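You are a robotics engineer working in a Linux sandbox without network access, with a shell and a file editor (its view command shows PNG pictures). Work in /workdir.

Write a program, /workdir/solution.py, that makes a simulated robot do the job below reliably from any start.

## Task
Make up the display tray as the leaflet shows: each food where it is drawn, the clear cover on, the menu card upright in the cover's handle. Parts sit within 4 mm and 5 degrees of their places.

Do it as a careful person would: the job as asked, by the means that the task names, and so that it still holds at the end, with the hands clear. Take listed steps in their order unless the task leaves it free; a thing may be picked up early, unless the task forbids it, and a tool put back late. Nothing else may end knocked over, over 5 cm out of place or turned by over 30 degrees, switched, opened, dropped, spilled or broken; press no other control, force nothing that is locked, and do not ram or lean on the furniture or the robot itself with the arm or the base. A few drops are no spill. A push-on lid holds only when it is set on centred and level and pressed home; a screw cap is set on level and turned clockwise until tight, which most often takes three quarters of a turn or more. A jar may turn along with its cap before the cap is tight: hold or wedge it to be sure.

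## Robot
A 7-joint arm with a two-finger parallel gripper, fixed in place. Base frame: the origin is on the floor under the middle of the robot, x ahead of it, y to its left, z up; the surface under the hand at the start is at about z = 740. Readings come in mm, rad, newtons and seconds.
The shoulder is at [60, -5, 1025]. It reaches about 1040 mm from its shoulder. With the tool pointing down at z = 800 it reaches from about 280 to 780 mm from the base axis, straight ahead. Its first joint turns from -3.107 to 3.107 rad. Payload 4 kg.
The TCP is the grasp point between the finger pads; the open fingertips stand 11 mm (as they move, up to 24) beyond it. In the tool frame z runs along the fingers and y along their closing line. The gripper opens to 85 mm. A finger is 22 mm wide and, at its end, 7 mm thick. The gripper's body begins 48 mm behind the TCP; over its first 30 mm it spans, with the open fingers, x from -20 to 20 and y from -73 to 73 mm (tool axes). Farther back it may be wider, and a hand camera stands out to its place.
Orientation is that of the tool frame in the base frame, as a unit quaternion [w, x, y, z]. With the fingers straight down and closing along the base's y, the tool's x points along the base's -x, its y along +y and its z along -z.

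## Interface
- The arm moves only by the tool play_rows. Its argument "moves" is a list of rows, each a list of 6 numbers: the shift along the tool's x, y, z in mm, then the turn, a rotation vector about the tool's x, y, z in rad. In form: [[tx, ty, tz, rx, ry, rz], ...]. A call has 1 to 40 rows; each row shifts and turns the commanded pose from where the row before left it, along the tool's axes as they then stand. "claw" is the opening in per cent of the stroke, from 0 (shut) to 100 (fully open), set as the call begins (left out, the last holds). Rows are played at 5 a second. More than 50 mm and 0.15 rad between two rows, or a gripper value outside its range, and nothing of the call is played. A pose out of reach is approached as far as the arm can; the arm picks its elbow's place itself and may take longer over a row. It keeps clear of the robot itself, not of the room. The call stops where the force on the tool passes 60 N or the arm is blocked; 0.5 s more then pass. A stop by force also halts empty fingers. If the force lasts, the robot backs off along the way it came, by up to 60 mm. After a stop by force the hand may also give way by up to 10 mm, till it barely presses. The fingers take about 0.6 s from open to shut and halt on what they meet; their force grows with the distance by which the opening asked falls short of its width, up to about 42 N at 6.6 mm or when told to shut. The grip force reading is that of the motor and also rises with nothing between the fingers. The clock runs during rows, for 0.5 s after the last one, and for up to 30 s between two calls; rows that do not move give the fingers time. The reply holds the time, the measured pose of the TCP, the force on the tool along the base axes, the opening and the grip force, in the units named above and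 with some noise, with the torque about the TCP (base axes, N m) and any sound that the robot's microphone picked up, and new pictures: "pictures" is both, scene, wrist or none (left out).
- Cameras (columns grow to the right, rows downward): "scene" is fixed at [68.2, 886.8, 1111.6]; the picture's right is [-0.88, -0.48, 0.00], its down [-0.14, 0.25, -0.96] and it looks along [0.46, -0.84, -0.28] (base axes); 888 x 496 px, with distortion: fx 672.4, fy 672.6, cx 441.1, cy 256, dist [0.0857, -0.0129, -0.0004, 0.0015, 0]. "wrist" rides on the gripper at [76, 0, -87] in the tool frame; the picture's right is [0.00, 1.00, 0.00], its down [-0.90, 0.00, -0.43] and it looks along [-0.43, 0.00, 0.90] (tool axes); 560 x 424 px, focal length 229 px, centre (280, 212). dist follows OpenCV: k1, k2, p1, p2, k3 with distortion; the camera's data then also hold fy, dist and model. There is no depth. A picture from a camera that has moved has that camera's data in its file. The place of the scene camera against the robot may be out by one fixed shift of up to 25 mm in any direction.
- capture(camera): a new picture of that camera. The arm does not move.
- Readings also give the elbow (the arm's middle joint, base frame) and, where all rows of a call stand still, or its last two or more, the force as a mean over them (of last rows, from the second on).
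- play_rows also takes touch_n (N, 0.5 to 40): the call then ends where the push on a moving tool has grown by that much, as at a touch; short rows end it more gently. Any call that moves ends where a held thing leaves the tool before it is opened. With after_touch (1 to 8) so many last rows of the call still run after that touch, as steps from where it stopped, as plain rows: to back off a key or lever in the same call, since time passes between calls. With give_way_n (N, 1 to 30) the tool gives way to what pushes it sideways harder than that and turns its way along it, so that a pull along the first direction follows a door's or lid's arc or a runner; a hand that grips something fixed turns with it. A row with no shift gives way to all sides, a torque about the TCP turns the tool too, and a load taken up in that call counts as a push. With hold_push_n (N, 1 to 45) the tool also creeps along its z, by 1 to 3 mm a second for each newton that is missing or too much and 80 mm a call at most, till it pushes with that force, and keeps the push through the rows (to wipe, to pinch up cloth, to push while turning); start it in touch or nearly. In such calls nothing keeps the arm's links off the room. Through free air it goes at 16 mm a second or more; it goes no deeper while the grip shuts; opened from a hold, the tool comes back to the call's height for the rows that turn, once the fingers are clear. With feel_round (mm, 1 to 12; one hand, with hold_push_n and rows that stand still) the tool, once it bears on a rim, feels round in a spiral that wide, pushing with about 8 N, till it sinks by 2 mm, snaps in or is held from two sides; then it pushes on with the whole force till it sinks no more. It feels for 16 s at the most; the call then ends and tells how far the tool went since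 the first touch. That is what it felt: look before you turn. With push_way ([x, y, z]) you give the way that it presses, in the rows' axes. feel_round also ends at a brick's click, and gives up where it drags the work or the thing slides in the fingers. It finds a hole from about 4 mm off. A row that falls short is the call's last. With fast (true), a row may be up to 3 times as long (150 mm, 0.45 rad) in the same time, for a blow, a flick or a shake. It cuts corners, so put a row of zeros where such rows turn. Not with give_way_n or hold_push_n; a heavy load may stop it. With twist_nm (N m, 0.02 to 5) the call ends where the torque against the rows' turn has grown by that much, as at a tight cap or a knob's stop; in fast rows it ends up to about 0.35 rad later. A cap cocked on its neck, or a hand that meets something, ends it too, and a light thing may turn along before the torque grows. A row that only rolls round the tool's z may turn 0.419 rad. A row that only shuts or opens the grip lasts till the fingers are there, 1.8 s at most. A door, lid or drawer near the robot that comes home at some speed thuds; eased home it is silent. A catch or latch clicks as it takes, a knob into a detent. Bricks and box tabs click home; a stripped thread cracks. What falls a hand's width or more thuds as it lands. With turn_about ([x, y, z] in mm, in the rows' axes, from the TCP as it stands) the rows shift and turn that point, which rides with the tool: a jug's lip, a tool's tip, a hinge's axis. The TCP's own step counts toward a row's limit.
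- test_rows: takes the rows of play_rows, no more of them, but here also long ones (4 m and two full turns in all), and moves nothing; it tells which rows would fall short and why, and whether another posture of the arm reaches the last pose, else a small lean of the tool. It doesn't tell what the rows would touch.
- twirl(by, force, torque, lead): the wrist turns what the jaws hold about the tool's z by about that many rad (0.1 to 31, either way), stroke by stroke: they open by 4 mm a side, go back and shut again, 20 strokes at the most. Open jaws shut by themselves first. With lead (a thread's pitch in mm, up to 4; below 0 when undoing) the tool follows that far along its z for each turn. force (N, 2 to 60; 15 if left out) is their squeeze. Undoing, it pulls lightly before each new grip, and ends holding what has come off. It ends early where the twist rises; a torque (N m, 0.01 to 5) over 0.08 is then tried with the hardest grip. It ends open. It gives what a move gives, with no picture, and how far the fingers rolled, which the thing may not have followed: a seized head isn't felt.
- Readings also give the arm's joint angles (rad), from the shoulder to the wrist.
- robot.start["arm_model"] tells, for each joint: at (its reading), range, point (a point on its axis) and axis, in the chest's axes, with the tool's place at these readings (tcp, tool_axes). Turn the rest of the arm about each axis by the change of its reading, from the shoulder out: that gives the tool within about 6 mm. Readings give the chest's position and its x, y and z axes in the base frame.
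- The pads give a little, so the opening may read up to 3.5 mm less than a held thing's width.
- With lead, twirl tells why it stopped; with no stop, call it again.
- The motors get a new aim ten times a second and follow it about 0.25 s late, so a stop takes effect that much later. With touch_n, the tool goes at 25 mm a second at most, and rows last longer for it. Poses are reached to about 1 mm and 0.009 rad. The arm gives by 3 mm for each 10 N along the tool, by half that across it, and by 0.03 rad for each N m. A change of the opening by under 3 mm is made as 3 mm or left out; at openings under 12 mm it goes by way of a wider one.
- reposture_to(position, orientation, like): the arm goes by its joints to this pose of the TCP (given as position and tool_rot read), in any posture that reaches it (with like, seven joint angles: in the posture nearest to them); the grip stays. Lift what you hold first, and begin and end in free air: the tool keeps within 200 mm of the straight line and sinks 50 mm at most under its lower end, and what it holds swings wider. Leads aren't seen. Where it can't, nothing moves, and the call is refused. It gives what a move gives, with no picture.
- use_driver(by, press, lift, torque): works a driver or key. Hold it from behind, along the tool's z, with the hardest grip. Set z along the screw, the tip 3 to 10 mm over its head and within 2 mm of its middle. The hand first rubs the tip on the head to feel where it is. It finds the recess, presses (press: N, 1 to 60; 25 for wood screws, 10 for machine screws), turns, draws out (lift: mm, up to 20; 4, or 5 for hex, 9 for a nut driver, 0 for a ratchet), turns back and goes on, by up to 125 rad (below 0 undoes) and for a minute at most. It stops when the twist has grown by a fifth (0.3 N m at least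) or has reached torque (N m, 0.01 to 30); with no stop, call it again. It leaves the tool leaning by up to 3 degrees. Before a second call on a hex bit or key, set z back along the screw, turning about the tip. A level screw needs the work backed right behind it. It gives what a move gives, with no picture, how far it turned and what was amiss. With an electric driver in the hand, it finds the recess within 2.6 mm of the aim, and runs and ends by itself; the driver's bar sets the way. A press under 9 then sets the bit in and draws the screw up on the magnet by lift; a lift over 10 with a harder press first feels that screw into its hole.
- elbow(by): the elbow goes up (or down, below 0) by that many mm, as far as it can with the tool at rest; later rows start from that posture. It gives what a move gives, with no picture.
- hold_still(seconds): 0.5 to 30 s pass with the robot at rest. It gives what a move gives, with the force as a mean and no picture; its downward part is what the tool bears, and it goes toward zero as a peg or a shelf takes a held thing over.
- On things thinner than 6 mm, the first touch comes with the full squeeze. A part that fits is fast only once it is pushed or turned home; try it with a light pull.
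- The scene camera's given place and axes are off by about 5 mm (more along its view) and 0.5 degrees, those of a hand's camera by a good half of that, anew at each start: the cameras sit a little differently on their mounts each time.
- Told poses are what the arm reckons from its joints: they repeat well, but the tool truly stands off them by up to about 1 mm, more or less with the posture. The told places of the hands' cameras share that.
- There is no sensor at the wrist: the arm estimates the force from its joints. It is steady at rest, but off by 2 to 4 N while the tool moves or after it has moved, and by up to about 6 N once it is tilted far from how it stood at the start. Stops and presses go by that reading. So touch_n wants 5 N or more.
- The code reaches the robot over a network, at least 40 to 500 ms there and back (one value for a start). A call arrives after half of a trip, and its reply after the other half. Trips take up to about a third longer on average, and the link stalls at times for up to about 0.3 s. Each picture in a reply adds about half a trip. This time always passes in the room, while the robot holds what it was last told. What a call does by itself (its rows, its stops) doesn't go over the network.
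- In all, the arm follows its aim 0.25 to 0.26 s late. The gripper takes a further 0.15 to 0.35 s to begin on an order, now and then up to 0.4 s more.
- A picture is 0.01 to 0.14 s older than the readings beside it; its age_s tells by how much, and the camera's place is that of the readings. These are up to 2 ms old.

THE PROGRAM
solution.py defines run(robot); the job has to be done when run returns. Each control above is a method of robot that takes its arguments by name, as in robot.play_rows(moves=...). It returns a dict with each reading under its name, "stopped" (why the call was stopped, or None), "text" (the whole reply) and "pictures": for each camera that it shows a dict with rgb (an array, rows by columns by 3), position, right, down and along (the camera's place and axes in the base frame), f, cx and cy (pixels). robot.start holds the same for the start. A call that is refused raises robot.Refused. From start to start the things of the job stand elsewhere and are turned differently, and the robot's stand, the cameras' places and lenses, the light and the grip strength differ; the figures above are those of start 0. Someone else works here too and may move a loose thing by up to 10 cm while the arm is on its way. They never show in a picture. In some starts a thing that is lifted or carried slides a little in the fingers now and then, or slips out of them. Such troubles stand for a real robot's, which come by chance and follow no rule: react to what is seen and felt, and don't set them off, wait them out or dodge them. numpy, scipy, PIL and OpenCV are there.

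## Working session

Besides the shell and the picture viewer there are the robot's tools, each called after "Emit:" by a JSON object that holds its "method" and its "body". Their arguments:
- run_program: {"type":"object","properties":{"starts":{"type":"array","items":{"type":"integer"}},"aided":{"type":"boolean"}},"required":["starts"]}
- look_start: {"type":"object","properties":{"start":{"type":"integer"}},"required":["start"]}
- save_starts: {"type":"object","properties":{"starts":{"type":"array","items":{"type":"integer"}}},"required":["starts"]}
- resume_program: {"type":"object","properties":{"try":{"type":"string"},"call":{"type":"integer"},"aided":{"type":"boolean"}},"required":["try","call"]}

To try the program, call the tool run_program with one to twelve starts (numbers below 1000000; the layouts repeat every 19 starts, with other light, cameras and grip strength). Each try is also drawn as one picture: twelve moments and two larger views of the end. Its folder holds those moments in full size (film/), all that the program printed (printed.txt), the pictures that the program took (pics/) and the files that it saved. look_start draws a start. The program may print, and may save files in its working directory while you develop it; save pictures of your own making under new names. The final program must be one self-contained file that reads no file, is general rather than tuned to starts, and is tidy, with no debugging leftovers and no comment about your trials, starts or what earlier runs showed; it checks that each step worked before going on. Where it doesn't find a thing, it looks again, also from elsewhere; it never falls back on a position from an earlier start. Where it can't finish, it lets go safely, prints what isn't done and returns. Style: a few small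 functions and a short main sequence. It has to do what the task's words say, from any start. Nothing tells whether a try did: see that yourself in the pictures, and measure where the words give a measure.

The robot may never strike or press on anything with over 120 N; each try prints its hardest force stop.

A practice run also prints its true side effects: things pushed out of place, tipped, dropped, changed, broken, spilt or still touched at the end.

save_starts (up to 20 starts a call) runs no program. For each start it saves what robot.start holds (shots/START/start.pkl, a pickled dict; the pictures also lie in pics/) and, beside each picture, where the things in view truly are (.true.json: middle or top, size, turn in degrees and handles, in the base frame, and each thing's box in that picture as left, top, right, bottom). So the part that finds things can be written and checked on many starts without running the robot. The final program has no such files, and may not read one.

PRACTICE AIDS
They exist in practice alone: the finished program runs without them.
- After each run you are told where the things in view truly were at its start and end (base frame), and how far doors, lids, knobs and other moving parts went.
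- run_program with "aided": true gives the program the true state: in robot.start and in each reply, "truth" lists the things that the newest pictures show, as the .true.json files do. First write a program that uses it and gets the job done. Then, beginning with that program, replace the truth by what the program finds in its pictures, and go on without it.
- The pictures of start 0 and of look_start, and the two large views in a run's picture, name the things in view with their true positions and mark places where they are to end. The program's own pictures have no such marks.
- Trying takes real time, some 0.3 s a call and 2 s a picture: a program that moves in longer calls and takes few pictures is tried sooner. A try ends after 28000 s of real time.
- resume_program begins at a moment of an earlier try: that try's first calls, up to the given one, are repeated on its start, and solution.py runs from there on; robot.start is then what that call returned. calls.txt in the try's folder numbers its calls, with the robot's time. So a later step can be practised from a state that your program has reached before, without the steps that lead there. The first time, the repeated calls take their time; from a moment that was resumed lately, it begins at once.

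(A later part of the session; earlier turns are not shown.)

View /workdir/tmp.png

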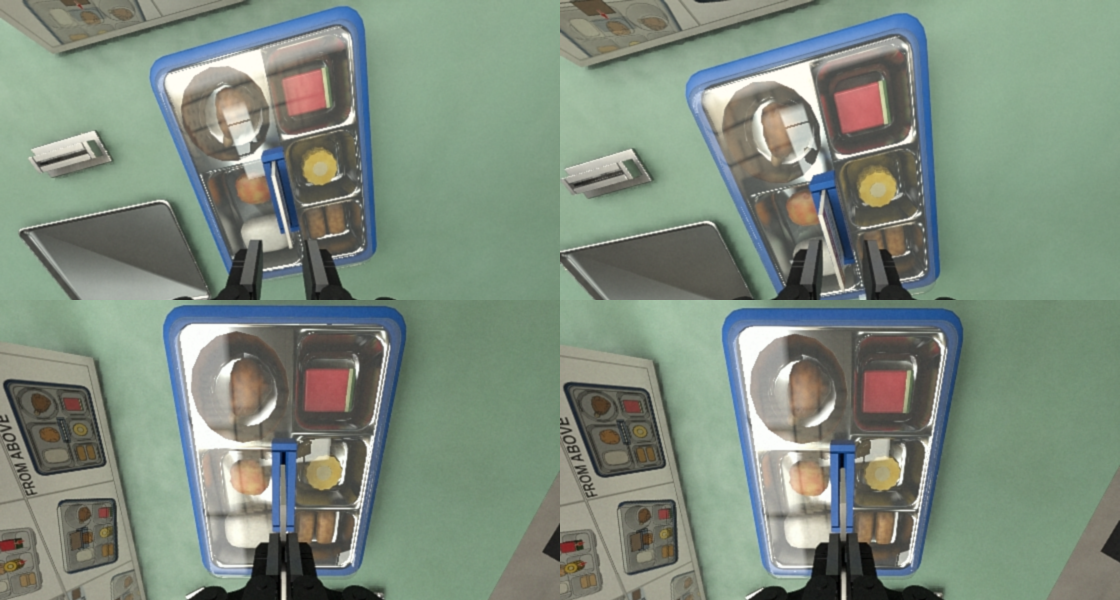

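```bash
cd /workdir && wc -l prog.py && sed -n 1,420p prog.py
```

```text
1135 prog.py
"""Makes up the display tray as its leaflet shows: the foods, then the cover, then the menu card.

Lengths are in mm, angles in degrees. A pose is x, y, z, yaw, roll, pitch. A thing's origin is the
middle of its underside; a hand pose without roll and pitch has the fingers straight down.
"""
from collections import namedtuple
from contextlib import contextmanager
from itertools import product

import cv2
import numpy as np
from scipy.ndimage import gaussian_filter
from scipy.optimize import differential_evolution
from scipy.spatial.transform import Rotation

TABLE = 740
SHOULDER = np.array([60, 0, 1025])
WRIST = 309.5                        # from the wrist's centre to the TCP
REACH = 724                          # from the shoulder to the wrist's centre
CAMERA = np.array([76, 0, -87])      # in the tool frame
HOME = np.array([450., 0, 1080, 0, 0, 20])
SLANT = -35                          # the pitch at which the camera just clears the table
STROKE = 85
TRIES = 8
SPANS = (6, 6, 4, 4, 2.5, 2, 2)      # how many pixels far edges are sought in each round of a fit


class Unfinished(Exception):
    """A step cannot be done."""


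class Slipped(Exception):
    """The held thing has left the fingers."""


# ---------------------------------------------------------------- geometry

def wrap(angle, period=360):
    return (angle + period / 2) % period - period / 2


def pose_of(x=0, y=0, z=0, yaw=0, roll=0, pitch=0):
    return np.array([x, y, z, yaw, roll, pitch], float)


def turn(yaw, roll=0, pitch=0):
    return Rotation.from_euler('ZXY', [yaw, roll, pitch], degrees=True).as_matrix()


def placed(points, pose):
    return points @ turn(*pose[3:]).T + pose[:3]


def within(base, local):
    """A pose given in the frame of a level base, in the robot's frame."""
    return np.r_[placed(local[:3], base), base[3] + local[3], local[4:]]


def relative(base, pose):
    """The inverse of within."""
    return np.r_[(pose[:3] - base[:3]) @ turn(*base[3:]), pose[3] - base[3], pose[4:]]


def turned_like(pose, other, period):
    """The pose of a symmetric thing, told with the yaw that is nearest to another pose's."""
    yaw = other[3] + wrap(pose[3] - other[3], period)
    return np.r_[pose[:3], yaw, pose[4:] @ turn(yaw - pose[3])[:2, :2]]


def apart(a, b):
    return np.linalg.norm(a[:2] - b[:2])


def azimuth(point):
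    return np.degrees(np.arctan2(point[1] - SHOULDER[1], point[0] - SHOULDER[0]))


def evenly(corners, step):
    """A closed polygon as evenly spaced points."""
    loop = np.vstack([corners, corners[:1]])
    way = np.r_[0, np.cumsum(np.linalg.norm(np.diff(loop, axis=0), axis=1))]
    at = np.linspace(0, way[-1], int(way[-1] / step), endpoint=False)
    return np.c_[np.interp(at, way, loop[:, 0]), np.interp(at, way, loop[:, 1])]


def oblong(a, b, radius, x=0, y=0, step=2):
    """The outline of a rounded rectangle with the half sides a and b."""
    t = np.linspace(0, np.pi / 2, 7)
    arc = np.c_[a - radius + radius * np.cos(t), b - radius + radius * np.sin(t)]
    return evenly(np.vstack([arc, arc[::-1] * [-1, 1], -arc, arc[::-1] * [1, -1]]), step) + [x, y]


def star(radii, x=0):
    """An outline from its radii, counter-clockwise from the x axis."""
    t = np.arange(len(radii)) * 2 * np.pi / len(radii)
    return evenly(np.c_[np.cos(t), np.sin(t)] * np.array(radii)[:, None], 1.5) + [x, 0]


def solid(outline, *levels):
    """Copies of an outline, stacked at the given (height, scale) levels."""
    middle = outline.mean(0)
    return np.array([np.c_[middle + (outline - middle) * scale, np.full(len(outline), z)] for z, scale in levels])


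def points_of(shape):
    return np.concatenate([rings.reshape(-1, 3) for rings, _ in shape])


def corners_of(shape):
    """The outermost points of a shape."""
    points = points_of(shape)
    return np.unique(points[(points @ np.random.default_rng(0).normal(size=(3, 400))).argmax(0)], axis=0)


def middle_of(points):
    return (points.max(0) + points.min(0)) / 2


def best(options):
    """The (cost, option) pair with the least cost."""
    return min(options, key=lambda option: option[0])


# ---------------------------------------------------------------- the things and the leaflet

# shape: solids, each with the kind of edge that it shows; floor: where it stands at first; period: its
# symmetry about z; tint: log(red / green), log(blue / green) in a band that wide inside its outline;
# slack: how far its pose may be out in a fit, and loose: how many times further in the first one
Look = namedtuple('Look', 'shape floor period tint band contrast slack loose', defaults=[99, .5, (5, 5, 0, 10, 0, 0), 1])
# width between the pads, opening that holds it unharmed, play on letting go, yaw of the hand,
# x and z of the point between the pads, height of the fingertips
Hold = namedtuple('Hold', 'width squeeze play yaw x z tips')
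# the hand on a fallen thing, the width there, how far the fingertips can get past its middle, and the
# tool's axes that lay it flattest
Grasp = namedtuple('Grasp', 'hand width room laid')

FRITTER_RADII = [
    24.9, 26.8, 27.1, 27.3, 26.8, 26.9, 26.3, 25.5, 25.2, 25.3, 24.3, 26.2, 26.4, 27.8, 28.4, 27.9, 27.8, 28.9, 28.5, 27.9,
    27.8, 26.6, 27.2, 25.6, 26.5, 26.8, 25.9, 25.6, 25.8, 25.4, 24.6, 25.1, 25.6, 24.5, 25.4, 25.9, 27.7, 27.2, 27.1, 25.5]
CHICKEN_RADII = [
    30.7, 30.9, 29.7, 29.8, 27.0, 25.7, 24.3, 22.8, 22.9, 22.5, 22.3, 23.1, 24.0, 26.4, 28.7, 28.8, 29.0, 28.0, 27.0, 28.4,
    28.5, 28.2, 30.1, 29.0, 30.5, 29.1, 27.9, 25.9, 24.0, 22.9, 20.4, 19.5, 20.0, 20.4, 20.4, 21.5, 22.9, 24.1, 25.7, 30.4]
STEEL, GREEN = (.01, -.03), (-.16, -.15)
LOOKS = {
    'tray': Look([(solid(oblong(147.8, 107.8, 18, step=3), (45, 1)), 'steel')], TABLE, 180, STEEL),
    'card': Look([(solid(oblong(49.8, 21.8, 1), (-7, 1), (-4, 1)), 'steel')], TABLE + 8, 180, STEEL, 8, 1.5),  # by its stand
    'cover': Look([(solid(oblong(153.6, 113.6, 25, step=5), (1.5, 1), (12, 1)), 'blue'),
                   (solid(oblong(44, 11, .5), (42, 1), (72, 1)), 'blue')],
                  TABLE, 180, (-.4, .42), 8, .5, (8, 8, 8, 5, 2, 2), 3),
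    'flat card': Look([(solid(oblong(34.3, 7.5, .5), (3, 1)), 'warm'),       # its origin is under the heading
                       (solid(oblong(34.8, 29.8, 1, y=22.5), (0, 1), (3, 1)), 'any')], TABLE, 360, (.6, -.25)),
    'fritter': Look([(solid(star(FRITTER_RADII), (0, .66), (4.2, .94), (11, 1), (17.5, .9), (22, .5)), 'warm')],
                    TABLE + 4, 360, (.41, -.58)),
    'rice': Look([(solid(oblong(39.2, 27.4, 19), (0, .76), (6, .87), (19, 1), (32, .87), (38, .76)), 'any')],
                 TABLE + 4, 180, (.02, -.08)),
    'chicken': Look([(solid(star(CHICKEN_RADII, -6), (0, .72), (6.2, .82), (15.5, 1), (24, .89), (30, .5)), 'warm'),
                     (solid(oblong(5.5, 6.5, 4, 30.6, 1.3), (11, .7), (16, 1), (21, .7)), 'any')],
                    TABLE + 4, 360, (.35, -.33)),
    'tempeh': Look([(solid(oblong(29.4, 13.1, 7.7), (0, .8), (3.3, .89), (9.5, 1), (15.7, .89), (19, .8)), 'warm')],
                   TABLE + 4, 180, (.3, -.57)),
    'melon': Look([(solid(oblong(20.5, 26.6, 1), (.5, 1), (25.5, 1)), 'any'),
                   (solid(oblong(20.3, 23, 1, y=-3.5), (.5, 1), (25.5, 1)), 'warm')], TABLE + 4, 360, (.9, .05)),
    'corn': Look([(solid(star([21.7, 23.2] * 14), (3.7, 1), (31, 1), (34, .95)), 'warm')], TABLE + 4, 360 / 14, (.15, -.75)),
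}
WELLS = [(solid(oblong(*well, step=5), (45, 1)), 'dark') for well in (
    (82.8, 50.4, 20, -53.8, 46.2), (50.4, 50.4, 50.4, 86.2, 46),
    (44.2, 42.1, 20, -92.4, -54.5), (41.4, 42.1, 20, 0, -54.5), (44.2, 42.1, 20, 92.4, -54.5))]
CARD_HEADINGS = [(placed(solid(oblong(34.3, 7.5, .5, y=52.5), (1.5, 1)), pose_of(yaw=yaw, roll=90)), 'warm')
                 for yaw in (0, 180)]
MELON_RIND = solid(oblong(16, .5, .5, y=22.5), (25.5, 1))
HOLDS = {
    'fritter': Hold(50, 44, 2.5, -5, 0, 11, 5),
    'rice': Hold(54, 49, 2.5, 0, 0, 19, 8),
    'chicken': Hold(46, 42.3, 2.5, -2, -7, 15, 6),
    'tempeh': Hold(26, 22.3, 2.5, 0, 0, 9.5, 5),
    'melon': Hold(41, 36.3, 2.5, 90, 0, 15, 8),
    'corn': Hold(46, 41, 2.5, 0, 0, 20, 12),
    'cover': Hold(22, 0, 16, 0, 0, 60, 48),
    'card': Hold(3, 0, 20, 0, 0, 47, 35),
    'flat card': Hold(70, 0, 12, -90, 0, 0, 0),
}

# The foods in the leaflet's order, with their places in the tray. The tray's x runs along it, its y
# toward the long and the round well.
FOODS = {
    'fritter': pose_of(-13.2, 43.3, 3, 90),
    'rice': pose_of(-88, 43, 3, 90),
    'chicken': pose_of(84, 44.3, 3, 150),
    'inner tempeh': pose_of(-89, -34, 3),
    'outer tempeh': pose_of(-89, -66, 3),
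    'melon': pose_of(89, -51, 3, 180),
    'corn': pose_of(0, -51, 3, 180 / 14),
}
# No finger fits between the two tempeh, nor between them and the wall: the inner one is set down
# short of its place and slid there, the outer one is let go just over its place.
LANDINGS = {'inner tempeh': pose_of(y=-12), 'outer tempeh': pose_of(z=13)}
COVER_ON_TRAY = pose_of(z=37)
CARD_IN_COVER = pose_of(z=58)


def kind(name):
    return 'tempeh' if 'tempeh' in name else name


# ---------------------------------------------------------------- seeing

class View:
    """A picture of the hand camera. The mount's error and the white balance are common to all views."""
    mount = np.zeros(6)
    balance = np.ones(3)

    def __init__(self, picture, gap, holding):
        self.rgb = cv2.GaussianBlur(picture['rgb'].astype(np.float32), (0, 0), .6)
        u, _, vt = np.linalg.svd(np.array([picture[k] for k in ('right', 'down', 'along')]).T)
        self.axes, self.place, self.f = u @ vt, np.array(picture['position']), picture['f']
        self.centre = np.array([picture['cx'], picture['cy']]) - .5
        self.gap, self.holding = gap, holding

    def project(self, points, mount=None):
        mount = View.mount if mount is None else mount
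        seen = ((points - self.place) @ self.axes - mount[:3]) @ turn(*mount[3:])
        return seen[..., :2] / np.maximum(seen[..., 2:], 1) * self.f + self.centre

    def sample(self, pixels):
        rgb = cv2.remap(self.rgb, pixels.astype(np.float32), None, cv2.INTER_CUBIC, borderMode=cv2.BORDER_REPLICATE)
        return np.maximum(rgb, 0) * View.balance

    def shows(self, pixels):
        """Which pixels lie in the picture and clear of the fingers."""
        side, row = np.abs(pixels[..., 0] - self.centre[0]), pixels[..., 1]
        beside = side - .95 * self.gap
        between = (beside < -7) & (not self.holding)
        return (side < 275) & (row > 3) & (row < np.select([between, beside < 30], [340, 238], 250 + beside / 2))


def hue(rgb):
    shade = np.log(rgb + 8)
    return shade[..., ::2] - shade[..., 1:2]


def white_balance(views):
    """Gains that give the green table top its usual hue."""
    rgb = np.concatenate([view.rgb[:240:4, ::4].reshape(-1, 3) for view in views])
    green = (hue(rgb).sum(1) < -.2) & (rgb[:, 1] > 25)
    if not green.any():
        return np.ones(3)
    red, blue = np.exp(GREEN - np.median(hue(rgb[green]), 0))
    return np.array([red, 1, blue])


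def features(view, pixels, like):
    """Three layers over a grid of pixels: two for the direction of edges, then the likeness of the colour."""
    layers = cv2.GaussianBlur(np.dstack([view.sample(pixels), 100 * like]), (0, 0), 1)
    slope = np.gradient(layers, axis=1) + 1j * np.gradient(layers, axis=0)
    edge = (slope ** 2).sum(2) / ((np.abs(slope) ** 2).sum(2) + 150)
    field = np.dstack([edge.real, edge.imag, like]) * view.shows(pixels)[..., None]
    return cv2.GaussianBlur(field.astype(np.float32), (0, 0), .7)


def plan_view(look, view, z, step):
    """A level grid at height z, and a view's features on it for a thing's tint."""
    grid = view.place[:2] + step * (np.indices((400, 400)).T - 200)
    pixels = view.project(np.dstack([grid, np.full(grid.shape[:2], z)]))
    hues, tint = hue(view.sample(pixels)), np.array(look.tint)
    depth = np.clip(hues @ tint / (tint @ tint), .6, 1.3)[..., None]
    return grid, features(view, pixels, np.exp(-((hues - depth * tint) ** 2).sum(2) / (.07 + .08 * np.linalg.norm(tint)) ** 2))


def stencil(outline, band, contrast):
    """Weights for a plan view's three layers that answer to an outline (in grid steps)."""
    half = int(np.abs(outline).max()) + 8
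    mask = cv2.fillPoly(np.zeros((2 * half + 1,) * 2, np.uint8), [np.int32((outline + half) * 16)], 1, shift=4)
    depth = cv2.distanceTransform(mask, cv2.DIST_L2, 5) - cv2.distanceTransform(1 - mask, cv2.DIST_L2, 5)
    soft = cv2.GaussianBlur(mask.astype(np.float32), (0, 0), .8)
    rim = (np.gradient(soft, axis=1) + 1j * np.gradient(soft, axis=0)) ** 2
    rim /= np.abs(rim).sum()
    inner, outer = (depth > 0) & (depth < band + 1), (depth < -1) & (depth > -6)
    return np.float32([rim.real, rim.imag, inner / inner.sum() - contrast * outer / outer.sum()])


def search(look, view, floor):
    """The three rough poses, with their scores, at which a thing's outline and tint match a view best."""
    rings = look.shape[0][0]
    outline = rings[len(rings) // 2]
    size, z = np.linalg.norm(outline[:, :2], axis=1).max(), floor + outline[0, 2]
    step = max(size / 36, (view.place[2] - z) / view.f)
    grid, field = plan_view(look, view, z, step)
    yaws = np.arange(0, look.period, 150 * step / size)
    scores = [sum(cv2.filter2D(field[..., k], -1, weights, borderType=cv2.BORDER_CONSTANT) for k, weights in
                  enumerate(stencil((outline @ turn(yaw).T)[:, :2] / step, look.band / step, look.contrast))) for yaw in yaws]
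    top, found = np.max(scores, 0), []
    for _ in range(3):
        at = np.unravel_index(top.argmax(), top.shape)
        found.append((float(top[at]), pose_of(*grid[at], floor, yaws[np.argmax([s[at] for s in scores])])))
        top[np.linalg.norm(grid - grid[at], axis=2) < .8 * size] = -1
    return found


def edge_offsets(view, pixels, normals, cue, span):
    """How many pixels out along each normal the best edge of that kind lies; NaN where there is none."""
    steps = np.arange(-span - 2.5, span + 2.6, .25)
    line = view.sample(pixels[:, None] + normals[:, None] * steps[:, None])
    drop = line[:, 6:-14] - line[:, 14:-6]
    strength = np.linalg.norm(drop, axis=2)
    if cue in ('steel', 'dark'):
        strength = drop @ ((2, -4, 2) if cue == 'steel' else (-.6, -.6, -.6))
    elif cue in ('warm', 'blue'):
        warmth = (line[..., 0] - line[..., 2]) / (line.sum(2) + 30)
        strength *= np.clip((warmth[:, :-20] - warmth[:, 20:]) / (.16 if cue == 'warm' else -.12), 0, 1)
    peak = strength.argmax(1)
    return np.where((strength.max(1) > 10) & (peak > 0) & (peak < strength.shape[1] - 1), steps[10:-10][peak], np.nan)


def match(shape, pose, view, span):
    """One row for each point of a shape's outline in a view: the point, its pixel, normal and edge offset."""
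    rows = [np.zeros((0, 8))]
    for rings, cue in shape:
        pixels = view.project(placed(rings, pose))
        along = (np.roll(pixels, -1, 1) - np.roll(pixels, 1, 1)).mean(0)
        normals = along[:, ::-1] * [-1, 1] / (np.linalg.norm(along, axis=1, keepdims=True) + 1e-9)
        facing = ((pixels - pixels.mean(1, keepdims=True)) * normals).sum() > 0
        outermost = (pixels * normals).sum(2).argmax(0), np.arange(len(normals))
        seen = view.shows(pixels[outermost])
        if facing and seen.any():
            points, pixels, normals = rings[outermost][seen], pixels[outermost][seen], normals[seen]
            rows.append(np.c_[points, pixels, normals, edge_offsets(view, pixels, normals, cue, span)])
    return np.vstack(rows)


def agreement(shape, pose, view, within_pixels):
    """The share of an outline in a view that lies near edges."""
    offsets = match(shape, pose, view, within_pixels + 1)[:, 7]
    return np.sum(np.abs(offsets) < within_pixels) / max(len(offsets), 1)


def support(rows, pose, view):
    """The share of an outline that lies on edges, in the direction where that share is least."""
    hit = np.abs(rows[:, 7]) < .6 + .5 * view.f / np.linalg.norm(pose[:3] - view.place)
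    moved = view.project(placed(rows[:, :3], pose)[:, None] + [[0, 0, 0], [1, 0, 0], [0, 1, 0]])
    normals = ((moved[:, 1:] - moved[:, :1]) * rows[:, None, 5:7]).sum(2)
    normals /= np.linalg.norm(normals, axis=1, keepdims=True) + 1e-9
    have, full = normals[hit].T @ normals[hit], normals.T @ normals + 2 * np.eye(2)
    return np.linalg.eigvals(np.linalg.solve(full, have)).real.min()


def fit(shape, guess, views, slack, spans=SPANS):
    """Draws a shape onto the edges in some views; returns its pose and its support in the worst view.

    slack tells how far each number of the pose may be out. Six more numbers free the camera's mount too.
    """
    start = np.r_[guess, View.mount]
    free, x = np.flatnonzero(slack), start.copy()
    stiffness = np.array(slack, float)[free] ** -2

    def misses(x):
        return np.concatenate([((view.project(placed(m[:, :3], x[:6]), x[6:]) - m[:, 3:5]) * m[:, 5:7]).sum(1) - m[:, 7]
                               for view, m in zip(views, found)])

    for span in spans:
        outlines = [match(shape, x[:6], view, span) for view in views]
        found = [m[np.isfinite(m[:, 7])] for m in outlines]
        miss, step = misses(x), np.zeros(len(free))
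        slope = np.array([(misses(x + .05 * np.eye(12)[k]) - miss) / .05 for k in free]).T
        for _ in range(5):
            weighted = slope.T / (1 + ((miss + slope @ step) / (span / 4)) ** 2)
            step = -np.linalg.solve(weighted @ slope + np.diag(stiffness), weighted @ miss + stiffness * (x - start)[free])
        x[free] += step
        View.mount = x[6:].copy()
    return x[:6], min(support(m, x[:6], view) for view, m in zip(views, outlines))


def matches(look, view, floor):
    """The poses at which a thing may lie in a close view, each with its merit."""
    for (score, rough), flip in product(search(look, view, floor), np.arange(0, look.period, 180)):
        slack, spans = np.multiply(look.slack, look.loose), np.multiply(SPANS, look.loose)
        pose, _ = fit(look.shape, rough + pose_of(yaw=flip), [view], slack, spans)
        pose, share = fit(look.shape, pose, [view], look.slack)
        if share > .3:
            yield score + share, pose


def right_way_round(name, pose, view):
    """Tells the melon's two ends apart: the one with the rind is less red."""
    rind, flesh = (hue(view.sample(view.project(placed(MELON_RIND * [1, side, 1], pose))))[..., 0].mean() for side in (1, -1))
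    return name != 'melon' or flesh > rind


def colour_bins(view):
    rgb = view.rgb * View.balance
    return tuple(np.dstack([9 * hue(rgb) + 12, 4 * np.log(rgb.sum(2) + 24) - 12]).clip(0, 31).astype(int).transpose(2, 0, 1))


def palette(view, outline):
    """How common each colour is inside the hull of some pixels."""
    mask, counts = cv2.fillConvexPoly(np.zeros(view.rgb.shape[:2]), cv2.convexHull(np.int32(outline)), 1), np.zeros((32,) * 3)
    np.add.at(counts, colour_bins(view), cv2.erode(mask, None))
    return gaussian_filter(counts, (1, 1, 1.5)) / counts.sum()


def colour_field(view, colours):
    """A view's features for a thing's own colours, with the likeness summed along the rows."""
    pixels = np.indices(view.rgb.shape[1::-1]).T
    like = colours / (colours + palette(view, pixels[:240].reshape(-1, 2)) + 1e-5) - .5
    field = features(view, pixels, like[colour_bins(view)])
    field[..., 2] = field[..., 2].cumsum(1)
    return field


def silhouette_scores(clouds, view, field):
    """For each cloud of points, how well its hull covers the thing's colours and follows edges."""
    pixels, ways = np.float32(view.project(clouds)), np.float32(star([4] * 24)[:, :2])
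    hulls = np.take_along_axis(pixels, (ways @ pixels.transpose(0, 2, 1)).argmax(2)[..., None], 1)
    sides = np.roll(hulls, -1, 1) - hulls
    values = np.mean([cv2.remap(field, hulls + at * sides, None, cv2.INTER_LINEAR, borderMode=cv2.BORDER_REPLICATE)
                      for at in (.125, .375, .625, .875)], 0)
    sides = sides @ [1, 1j]
    edges = -((values[..., :2] @ [1, -1j]) * sides ** 2 / (abs(sides) + 1e-6)).real.sum(1) / (abs(sides).sum(1) + 1e-6)
    radius = np.linalg.norm(clouds.std(1), axis=1) * view.f / np.linalg.norm(clouds.mean(1) - view.place, axis=1)
    return 2.5 * edges + np.minimum((values[..., 2] * sides.imag).sum(1) / (np.pi * radius ** 2), .7)
```

```bash
cd /workdir && sed -n 420,800p prog.py
```

```text
def fit_tumbled(shape, near, views, fields, taken):
    """Fits a shape that may lie any way up, away from the taken places: the cost, its corners and its z axis."""
    corners = corners_of(shape) - middle_of(corners_of(shape))

    def clouds(x):
        return corners @ Rotation.from_rotvec(x[3:].T).as_matrix().transpose(0, 2, 1) + x[:3].T[:, None]

    def cost(x):
        points = clouds(x)
        crowding = sum(np.maximum(0, 1 - np.linalg.norm(x[:3].T - place, axis=1) / 20) for place in taken)
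        sunk = np.maximum(0, TABLE - 1 - points[..., 2].min(1)) / 20
        return crowding + sunk - np.mean([silhouette_scores(points, *seen) for seen in zip(views, fields)], 0)

    bounds = [(at - 35, at + 35) for at in near[:2]] + [(TABLE, TABLE + 90)] + [(-2.5, 2.5)] * 3
    runs = [differential_evolution(cost, bounds, strategy='randtobest1bin', maxiter=70, popsize=20, mutation=(.4, .9),
                                   recombination=.9, polish=False, vectorized=True, updating='deferred') for _ in range(4)]
    doubt, x = best((run.fun, run.x) for run in runs)
    return doubt, (clouds(x[:, None])[0], Rotation.from_rotvec(x[3:]).apply([0, 0, 1]))


# ---------------------------------------------------------------- moving

def tool_axes(hand):
    return turn(hand[3], 180 + hand[4], hand[5])


def hand_with(place, axes):
    """The hand pose that has these tool axes."""
    return np.r_[place, Rotation.from_matrix(axes * [1, -1, -1]).as_euler('ZXY', degrees=True) * [1, 1, -1]]


def hand_on(pose, grip):
    """A hand pose given in the frame of a thing, which may be tilted, in the robot's frame."""
    return hand_with(placed(grip[:3], pose), turn(*pose[3:]) @ tool_axes(grip))


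def wrist(hand):
    return hand[:3] - WRIST * tool_axes(hand)[:, 2]


def stretch(hand):
    return np.linalg.norm(wrist(hand) - SHOULDER)


def twist(hand):
    return wrap(hand[3] - azimuth(wrist(hand)))


def effort(hand):
    """How awkward a hand pose is for the arm."""
    out, twisted = stretch(raised(hand, 20)), abs(twist(hand))
    return ((hand[4] / 3) ** 2 + (hand[5] / 12) ** 2 + 3 * max(0, out - REACH) + max(0, 290 - out) / 10
            + twisted / 30 + max(0, twisted - 135) / 2)


def raised(hand, height):
    """The hand moved up in the plane of its pads."""
    return np.r_[hand[:3] + turn(*hand[3:5]) @ [0, 0, height], hand[3:]]


def hand_at(pose, tool_point):
    """The hand with a pose's angles that has this point of the tool frame at the pose's place."""
    return np.r_[pose[:3] - tool_axes(pose) @ tool_point, pose[3:]]


def leaned(pose, tool_point=(0, 0, 0)):
    """As hand_at, with the fingers leaning away from the robot as far as its reach asks."""
    away = np.radians(azimuth(pose) - pose[3])
    for lean in range(45):
        hand = hand_at(pose + lean * pose_of(roll=np.sin(away), pitch=np.cos(away)), tool_point)
        if stretch(hand) <= REACH + 3:
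            break
    return hand


def waypoints(start, end, step):
    """Hand poses along a straight line, turning the way that does not wind the wrist up."""
    start, end = (np.r_[hand[:3], azimuth(wrist(hand)) + twist(hand), hand[4:] @ turn(hand[3])[:2, :2]]
                  for hand in (start, end))
    lean = max(30, np.linalg.norm(start[4:]), np.linalg.norm(end[4:]))
    count = max(np.linalg.norm((end - start)[:3]) / step, np.linalg.norm((end - start)[3:]) * lean / 195)
    return [np.r_[at[:4], turn(at[3])[:2, :2] @ at[4:]] for at in np.linspace(start, end, int(count) + 2)]


def row(a, b):
    axes = tool_axes(a)
    return np.r_[(b - a)[:3] @ axes, Rotation.from_matrix(axes.T @ tool_axes(b)).as_rotvec()].tolist()


class Arm:
    """The robot's controls in terms of hand poses. hand is the pose that the next rows start from."""

    def __init__(self, robot):
        self.robot, self.asked, self.holding = robot, STROKE, False
        self.note(robot.start)

    def note(self, reply, aim=None):
        """Takes in a reply and tells whether the hand is at its aim."""
        w, x, y, z = reply['tool_rot']
        hand = hand_with(reply['position'], Rotation.from_quat([x, y, z, w]).as_matrix())
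        self.gap, self.squeeze = reply['finger_gap'], reply['grip_force']
        self.push, self.stopped = reply['wrist_force'][2], reply.get('stopped') or ''
        self.pinching = self.gap > 1 and (self.squeeze > .45 or self.gap > self.asked + 1.5)
        there = (aim is not None and not self.stopped and np.linalg.norm((hand - aim)[:3]) < 8
                 and np.abs(wrap(hand - aim)[3:]).max() < 3)
        self.hand = aim if there else hand
        return there

    def home(self):
        """Rises and takes up a posture with the elbow high and the wrist unwound."""
        self.go(leaned(self.hand + pose_of(z=max(0, 980 - self.hand[2]))))
        x, y, z, w = Rotation.from_matrix(tool_axes(HOME)).as_quat().tolist()
        self.note(self.robot.reposture_to(position=HOME[:3].tolist(), orientation=[w, x, y, z],
                                          like=[0, .3, 0, 1.4, 0, 1.3, 0]), HOME)

    def play(self, rows, aim, gap=None, **options):
        if gap is not None:
            self.asked, self.holding, options['claw'] = gap, False, 100 * gap / STROKE
        there = self.note(self.robot.play_rows(moves=rows, **options), aim)
        if self.holding and not self.pinching:
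            self.note(self.robot.hold_still(seconds=1), self.hand)
            if not self.pinching:
                raise Slipped
        return there

    def go(self, hand, step=45, **options):
        """Moves in a straight line, step mm a row, and tells whether the hand got there."""
        for _ in range(4):
            way = waypoints(self.hand, hand, step)
            part = way[:41]
            there = self.play(list(map(row, part, part[1:])), part[-1], **options)
            if there and len(part) == len(way):
                return True
            if not there and 'left the tool' not in self.stopped:
                break
        return False

    def travel(self, hand, gap=None):
        """Goes to a pose in free air, by way of home if the straight way fails."""
        if not self.go(leaned(hand), gap=gap):
            self.home()
            above = hand + pose_of(z=max(0, 950 - hand[2]))
            if not (self.go(leaned(above), gap=gap) and self.go(leaned(hand), 5, touch_n=15)):
                raise Unfinished('the arm does not get to where it is needed')

    def lower(self, hand, step, force):
        """Goes down till it is there or touches something; returns the height that is left."""
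        self.go(hand, step, touch_n=force)
        return self.hand[2] - hand[2]

    def feel_down(self, depth, force):
        """Sinks in small steps, reading the force at rest, and tells whether it came to press that hard."""
        pushes = []
        for _ in np.arange(0, depth, .7):
            aim = raised(self.hand, -.7)
            self.play([row(self.hand, aim), [0] * 6, [0] * 6], aim)
            pushes.append(self.push)
            if pushes[-1] - pushes[min(1, len(pushes) - 1)] > force:
                return True
        return False

    def grip(self, gap):
        self.play([[0] * 6] * 8, self.hand, gap)

    def look(self, hand=None):
        if hand is not None:
            self.travel(hand)
        return View(self.robot.capture(camera='wrist')['pictures']['wrist'], self.gap, self.holding)


def fingertips(gap):
    """How far the fingertips stand beyond the TCP."""
    return np.sqrt(57.5 ** 2 - (gap / 2 - 5.5) ** 2) - 33


def grip_pose(hold, yaw, roll, pitch):
    """The hand on a thing, in the thing's frame."""
    tips = max(hold.tips, 3 + 11 * abs(np.sin(np.radians(pitch))))
    depth = fingertips(hold.width) - (hold.z - tips) / np.cos(np.radians(pitch))
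    return hand_at(pose_of(hold.x, 0, hold.z, hold.yaw + yaw, roll, pitch), (0, 0, depth))


def easiest_grip(hold, period, pose, side, pitch, like=None):
    """The least effort and its grip among those that a thing's symmetry allows, rolled if reach asks for it."""
    options = []
    for yaw in side + np.arange(0, 359, period):
        outward = np.sign(wrap(azimuth(pose) - pose[3] - hold.yaw - yaw))
        for roll in range(0, 25, 2):
            grip = grip_pose(hold, yaw, outward * roll, pitch)
            hand = within(pose, grip)
            if stretch(raised(hand, 20)) <= REACH:
                break
        turning = 0 if like is None else abs(wrap(hand[3] - like[3])) / 20
        options.append((effort(hand) + turning, grip))
    return best(options)


def plan_grip(hold, period, source, target):
    """How to take a thing and how to let it go again, as hand poses in its frame."""
    plans = []
    for side, pitch in product((0, 180), range(-12, 25, 3)):
        first, take = easiest_grip(hold, period, source, side, pitch)
        second, give = easiest_grip(hold, period, target, side, pitch, within(source, take))
        plans.append((first + second, (take, give)))
    return best(plans)[1]


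def flattest(hand, up):
    """The tool's axes that bring a held thing nearest to level, and the share of its tilt that they take out."""
    if up[2] < 0:
        return tool_axes(pose_of(pitch=SLANT + 100)), 1
    righting = Rotation.align_vectors([0, 0, 1], up)[0]
    for share in np.linspace(1, 0, 11):
        laid = (righting ** share).as_matrix() @ tool_axes(hand)
        if laid[2, 2] < -.5 and laid[2, 0] > -.4:
            break
    return laid, share


def salvage_grip(points, up, obstacles, doubt):
    """How to take a thing that lies anyhow, with that much chance in the choice.

    An upturned one is taken with a slanted hand, which can then tip it past its edge.
    """
    middle, options = middle_of(points), []
    for yaw in range(0, 360, 10):
        hand = leaned(pose_of(*middle, yaw, 0, SLANT if up[2] < 0 else 0))
        own, near = ((these - middle) @ tool_axes(hand) for these in (points, obstacles))
        width, centre = np.ptp(own[:, 1]), middle_of(own)[1]
        aside = np.interp(np.abs(near[:, 1] - centre) - width / 2, (-6, -2, 12, 14, 40), (45, 0, 0, 16, 58))
        room = (near[:, 2] + aside + 6 * np.maximum(np.abs(near[:, 0]) - 13, 0)).min() - 2
        depth, (laid, share) = min(own[:, 2].max(), 14), flattest(hand, up)
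        cost = (3 * max(0, depth - room) + width + 20 * max(0, width - 78) + 15 * abs(laid[2, 1])
                + 20 * (1 - share) + effort(hand) / 3 + doubt * np.random.normal())
        hand = hand_at(hand, (0, -centre, fingertips(width) - min(depth, room)))
        options.append((cost, Grasp(hand, width, room, laid)))
    return best(options)[1]


# ---------------------------------------------------------------- finding

class Scene:
    """Finds things and keeps their last poses, with the views that showed them."""

    def __init__(self, arm):
        self.arm, self.poses, self.views, self.colours, self.overview = arm, {}, {}, {}, []

    def survey(self, radius):
        self.arm.home()
        self.overview = [self.arm.look(within(pose_of(*SHOULDER, yaw), pose_of(radius, 0, 65, pitch=28)))
                         for yaw in range(-70, 71, 35)]
        View.balance = white_balance(self.overview)

    def look_over(self, name, pose, yaw=None, higher=0):
        """A view from straight above a thing, with the hand at that yaw or else at the easiest one."""
        sight = CAMERA + ((0, 0, 190) if name in FOODS else (0, 0, 235) if 'card' in name else (-85, 0, 295 + higher))
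        yaws = azimuth(pose) + np.arange(-135, 136, 45) if yaw is None else [yaw]
        hands = [leaned(pose_of(*pose[:3], yaw), sight) for yaw in yaws]
        return self.arm.look(min(hands, key=effort))

    def other_foods(self, name):
        return [self.poses[other] for other in FOODS if other != name and other in self.poses]

    def is_free(self, name, pose):
        """Whether no other food is known to lie there."""
        return name not in FOODS or all(apart(pose, other) > 15 for other in self.other_foods(name))

    def sightings(self, name, views):
        """The three likeliest places of a thing in some views."""
        look, places = LOOKS[kind(name)], []
        found = [sighting for view in views for sighting in search(look, view, look.floor)]
        for score, pose in sorted(found, key=lambda sighting: -sighting[0]):
            fresh = all(apart(pose, other) > 40 for other in places)
            if score > .6 and fresh and stretch(pose) < 950 and self.is_free(name, pose):
                places.append(pose)
        return places[:3]

    def guesses(self, name):
        """Where to look for a thing: at its last place, by the last survey, then by new ones."""
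        if name in self.poses:
            yield self.poses[name]
        elif self.overview:
            yield from self.sightings(name, self.overview)
        for radius in (480, 390):
            self.survey(radius)
            yield from self.sightings(name, self.overview)

    def recognise(self, name, view, guess):
        """A thing's pose in a close view, or None."""
        least = 1 if name == 'tray' else 1.15 if name in FOODS and guess[2] < TABLE + 2 else 1.35
        found = [(apart(pose, guess) / 200 - merit, pose) for merit, pose in matches(LOOKS[kind(name)], view, guess[2])
                 if merit > least and self.is_free(name, pose) and right_way_round(name, pose, view)]
        return best(found)[1] if found else None

    def spot(self, name, guess, yaw=None):
        """Looks for a thing near a guess till it is seen from straight above; tells whether it is."""
        for _ in range(3):
            view = self.look_over(name, guess, yaw)
            pose = self.recognise(name, view, guess)
            if pose is None:
                break
            if apart(pose, guess) < 20:
                look = LOOKS[kind(name)]
                self.poses[name], self.views[name] = turned_like(pose, self.poses.get(name, pose), look.period), view
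                self.colours.setdefault(kind(name), palette(view, view.project(placed(points_of(look.shape), pose))))
                return True
            guess = pose
        return False

    def sees(self, name):
        return any(self.spot(name, guess) for guess in self.guesses(name))

    def find(self, name):
        if not self.sees(name):
            raise Unfinished(f'the {name} is not to be seen')
        return self.poses[name]

    def confirm(self, name, views, least):
        """Refines a thing's pose in these views, if they show it where it was."""
        look = LOOKS[kind(name)]
        pose, share = fit(look.shape, self.poses[name], views, look.slack)
        still = share > least and apart(pose, self.poses[name]) < 4
        if still:
            self.poses[name] = pose
        return still

    def in_tray(self, name):
        return name in FOODS and np.all(np.abs(relative(self.poses['tray'], self.poses[name])[:2]) < (150, 110))

    def on_tray(self, name):
        """A thing's pose in the tray's frame, both from the thing's last view where that shows them."""
        if self.in_tray(name) and not self.confirm('tray', [self.views[name]], .5):
            self.find('tray')
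        return relative(self.poses['tray'], self.poses[name])

    def calibrate(self):
        """Finds the tray and, from four views of it, how the camera really sits on the hand."""
        shape = LOOKS['tray'].shape
        for guess in self.guesses('tray'):
            views = [self.look_over('tray', guess, azimuth(guess) + yaw, higher)
                     for yaw, higher in ((-135, 0), (-45, -45), (45, 20), (135, -25))]
            View.mount = np.zeros(6)
            pose, share = fit(shape, guess, views, (20, 20, 0, 5, 0, 0, 4, 4, 4, .4, .4, .4), (14, 10, 6, 4, 2.5, 2, 2))
            if share > .3:
                ways = [pose, pose + pose_of(yaw=180)]
                self.poses['tray'] = max(ways, key=lambda way: sum(agreement(WELLS, way, view, 2) for view in views))
                return
            View.mount = np.zeros(6)
        raise Unfinished('the tray is not to be seen')

    def find_card_on_cover(self):
        """The card's pose in the cover's frame, from its heading as seen from either side, or None."""
        cover = self.find('cover')
        yaw = azimuth(cover) + wrap(cover[3] - azimuth(cover), 180)
        views = [self.arm.look(leaned(pose_of(*cover[:3], yaw), CAMERA + (-10, side, 235))) for side in (-90, 90)]
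        self.confirm('cover', views, .3)
        cover, found = self.poses['cover'], []
        for z, roll in product((0, 6, 12), (-5, 0, 5)):
            card, _ = fit(CARD_HEADINGS, within(cover, CARD_IN_COVER + pose_of(z=z, roll=roll)), views, (5, 1, 5, 3, 3, 0))
            found.append((-min(agreement(CARD_HEADINGS, card, view, 2) for view in views), card))
        doubt, card = best(found)
        return relative(cover, card) if doubt < -.6 else None

    def find_flat_card(self):
        """Tells whether the card lies on the cover, on its handle or on the table."""
        self.poses.setdefault('flat card', pose_of(*self.poses['card'][:2], TABLE))
        on_cover = [within(self.poses['cover'], pose_of(x, 0, z)) for x, z in ((80, 40), (-80, 40), (0, 72))]
        return any(self.spot('flat card', guess) for guess in on_cover) or self.sees('flat card')

    def find_tumbled(self, name):
        """The corners and the upward axis of a food that may lie any way up."""
        shape, taken = LOOKS[kind(name)].shape, [other[:3] + [0, 0, 12] for other in self.other_foods(name)]
        for guess in self.guesses(name) if kind(name) in self.colours else []:
            for _ in range(3):
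                target = pose_of(*guess[:2], TABLE + 25, azimuth(guess))
                views = [self.arm.look(leaned(target, CAMERA + sight)) for sight in ((0, -110, 200), (0, 110, 200), (-70, 0, 200))]
                fields = [colour_field(view, self.colours[kind(name)]) for view in views]
                doubt, (corners, up) = best(fit_tumbled(shape, near, views, fields, taken)
                                            for near in [guess] + self.sightings(name, views) if apart(near, guess) < 200)
```

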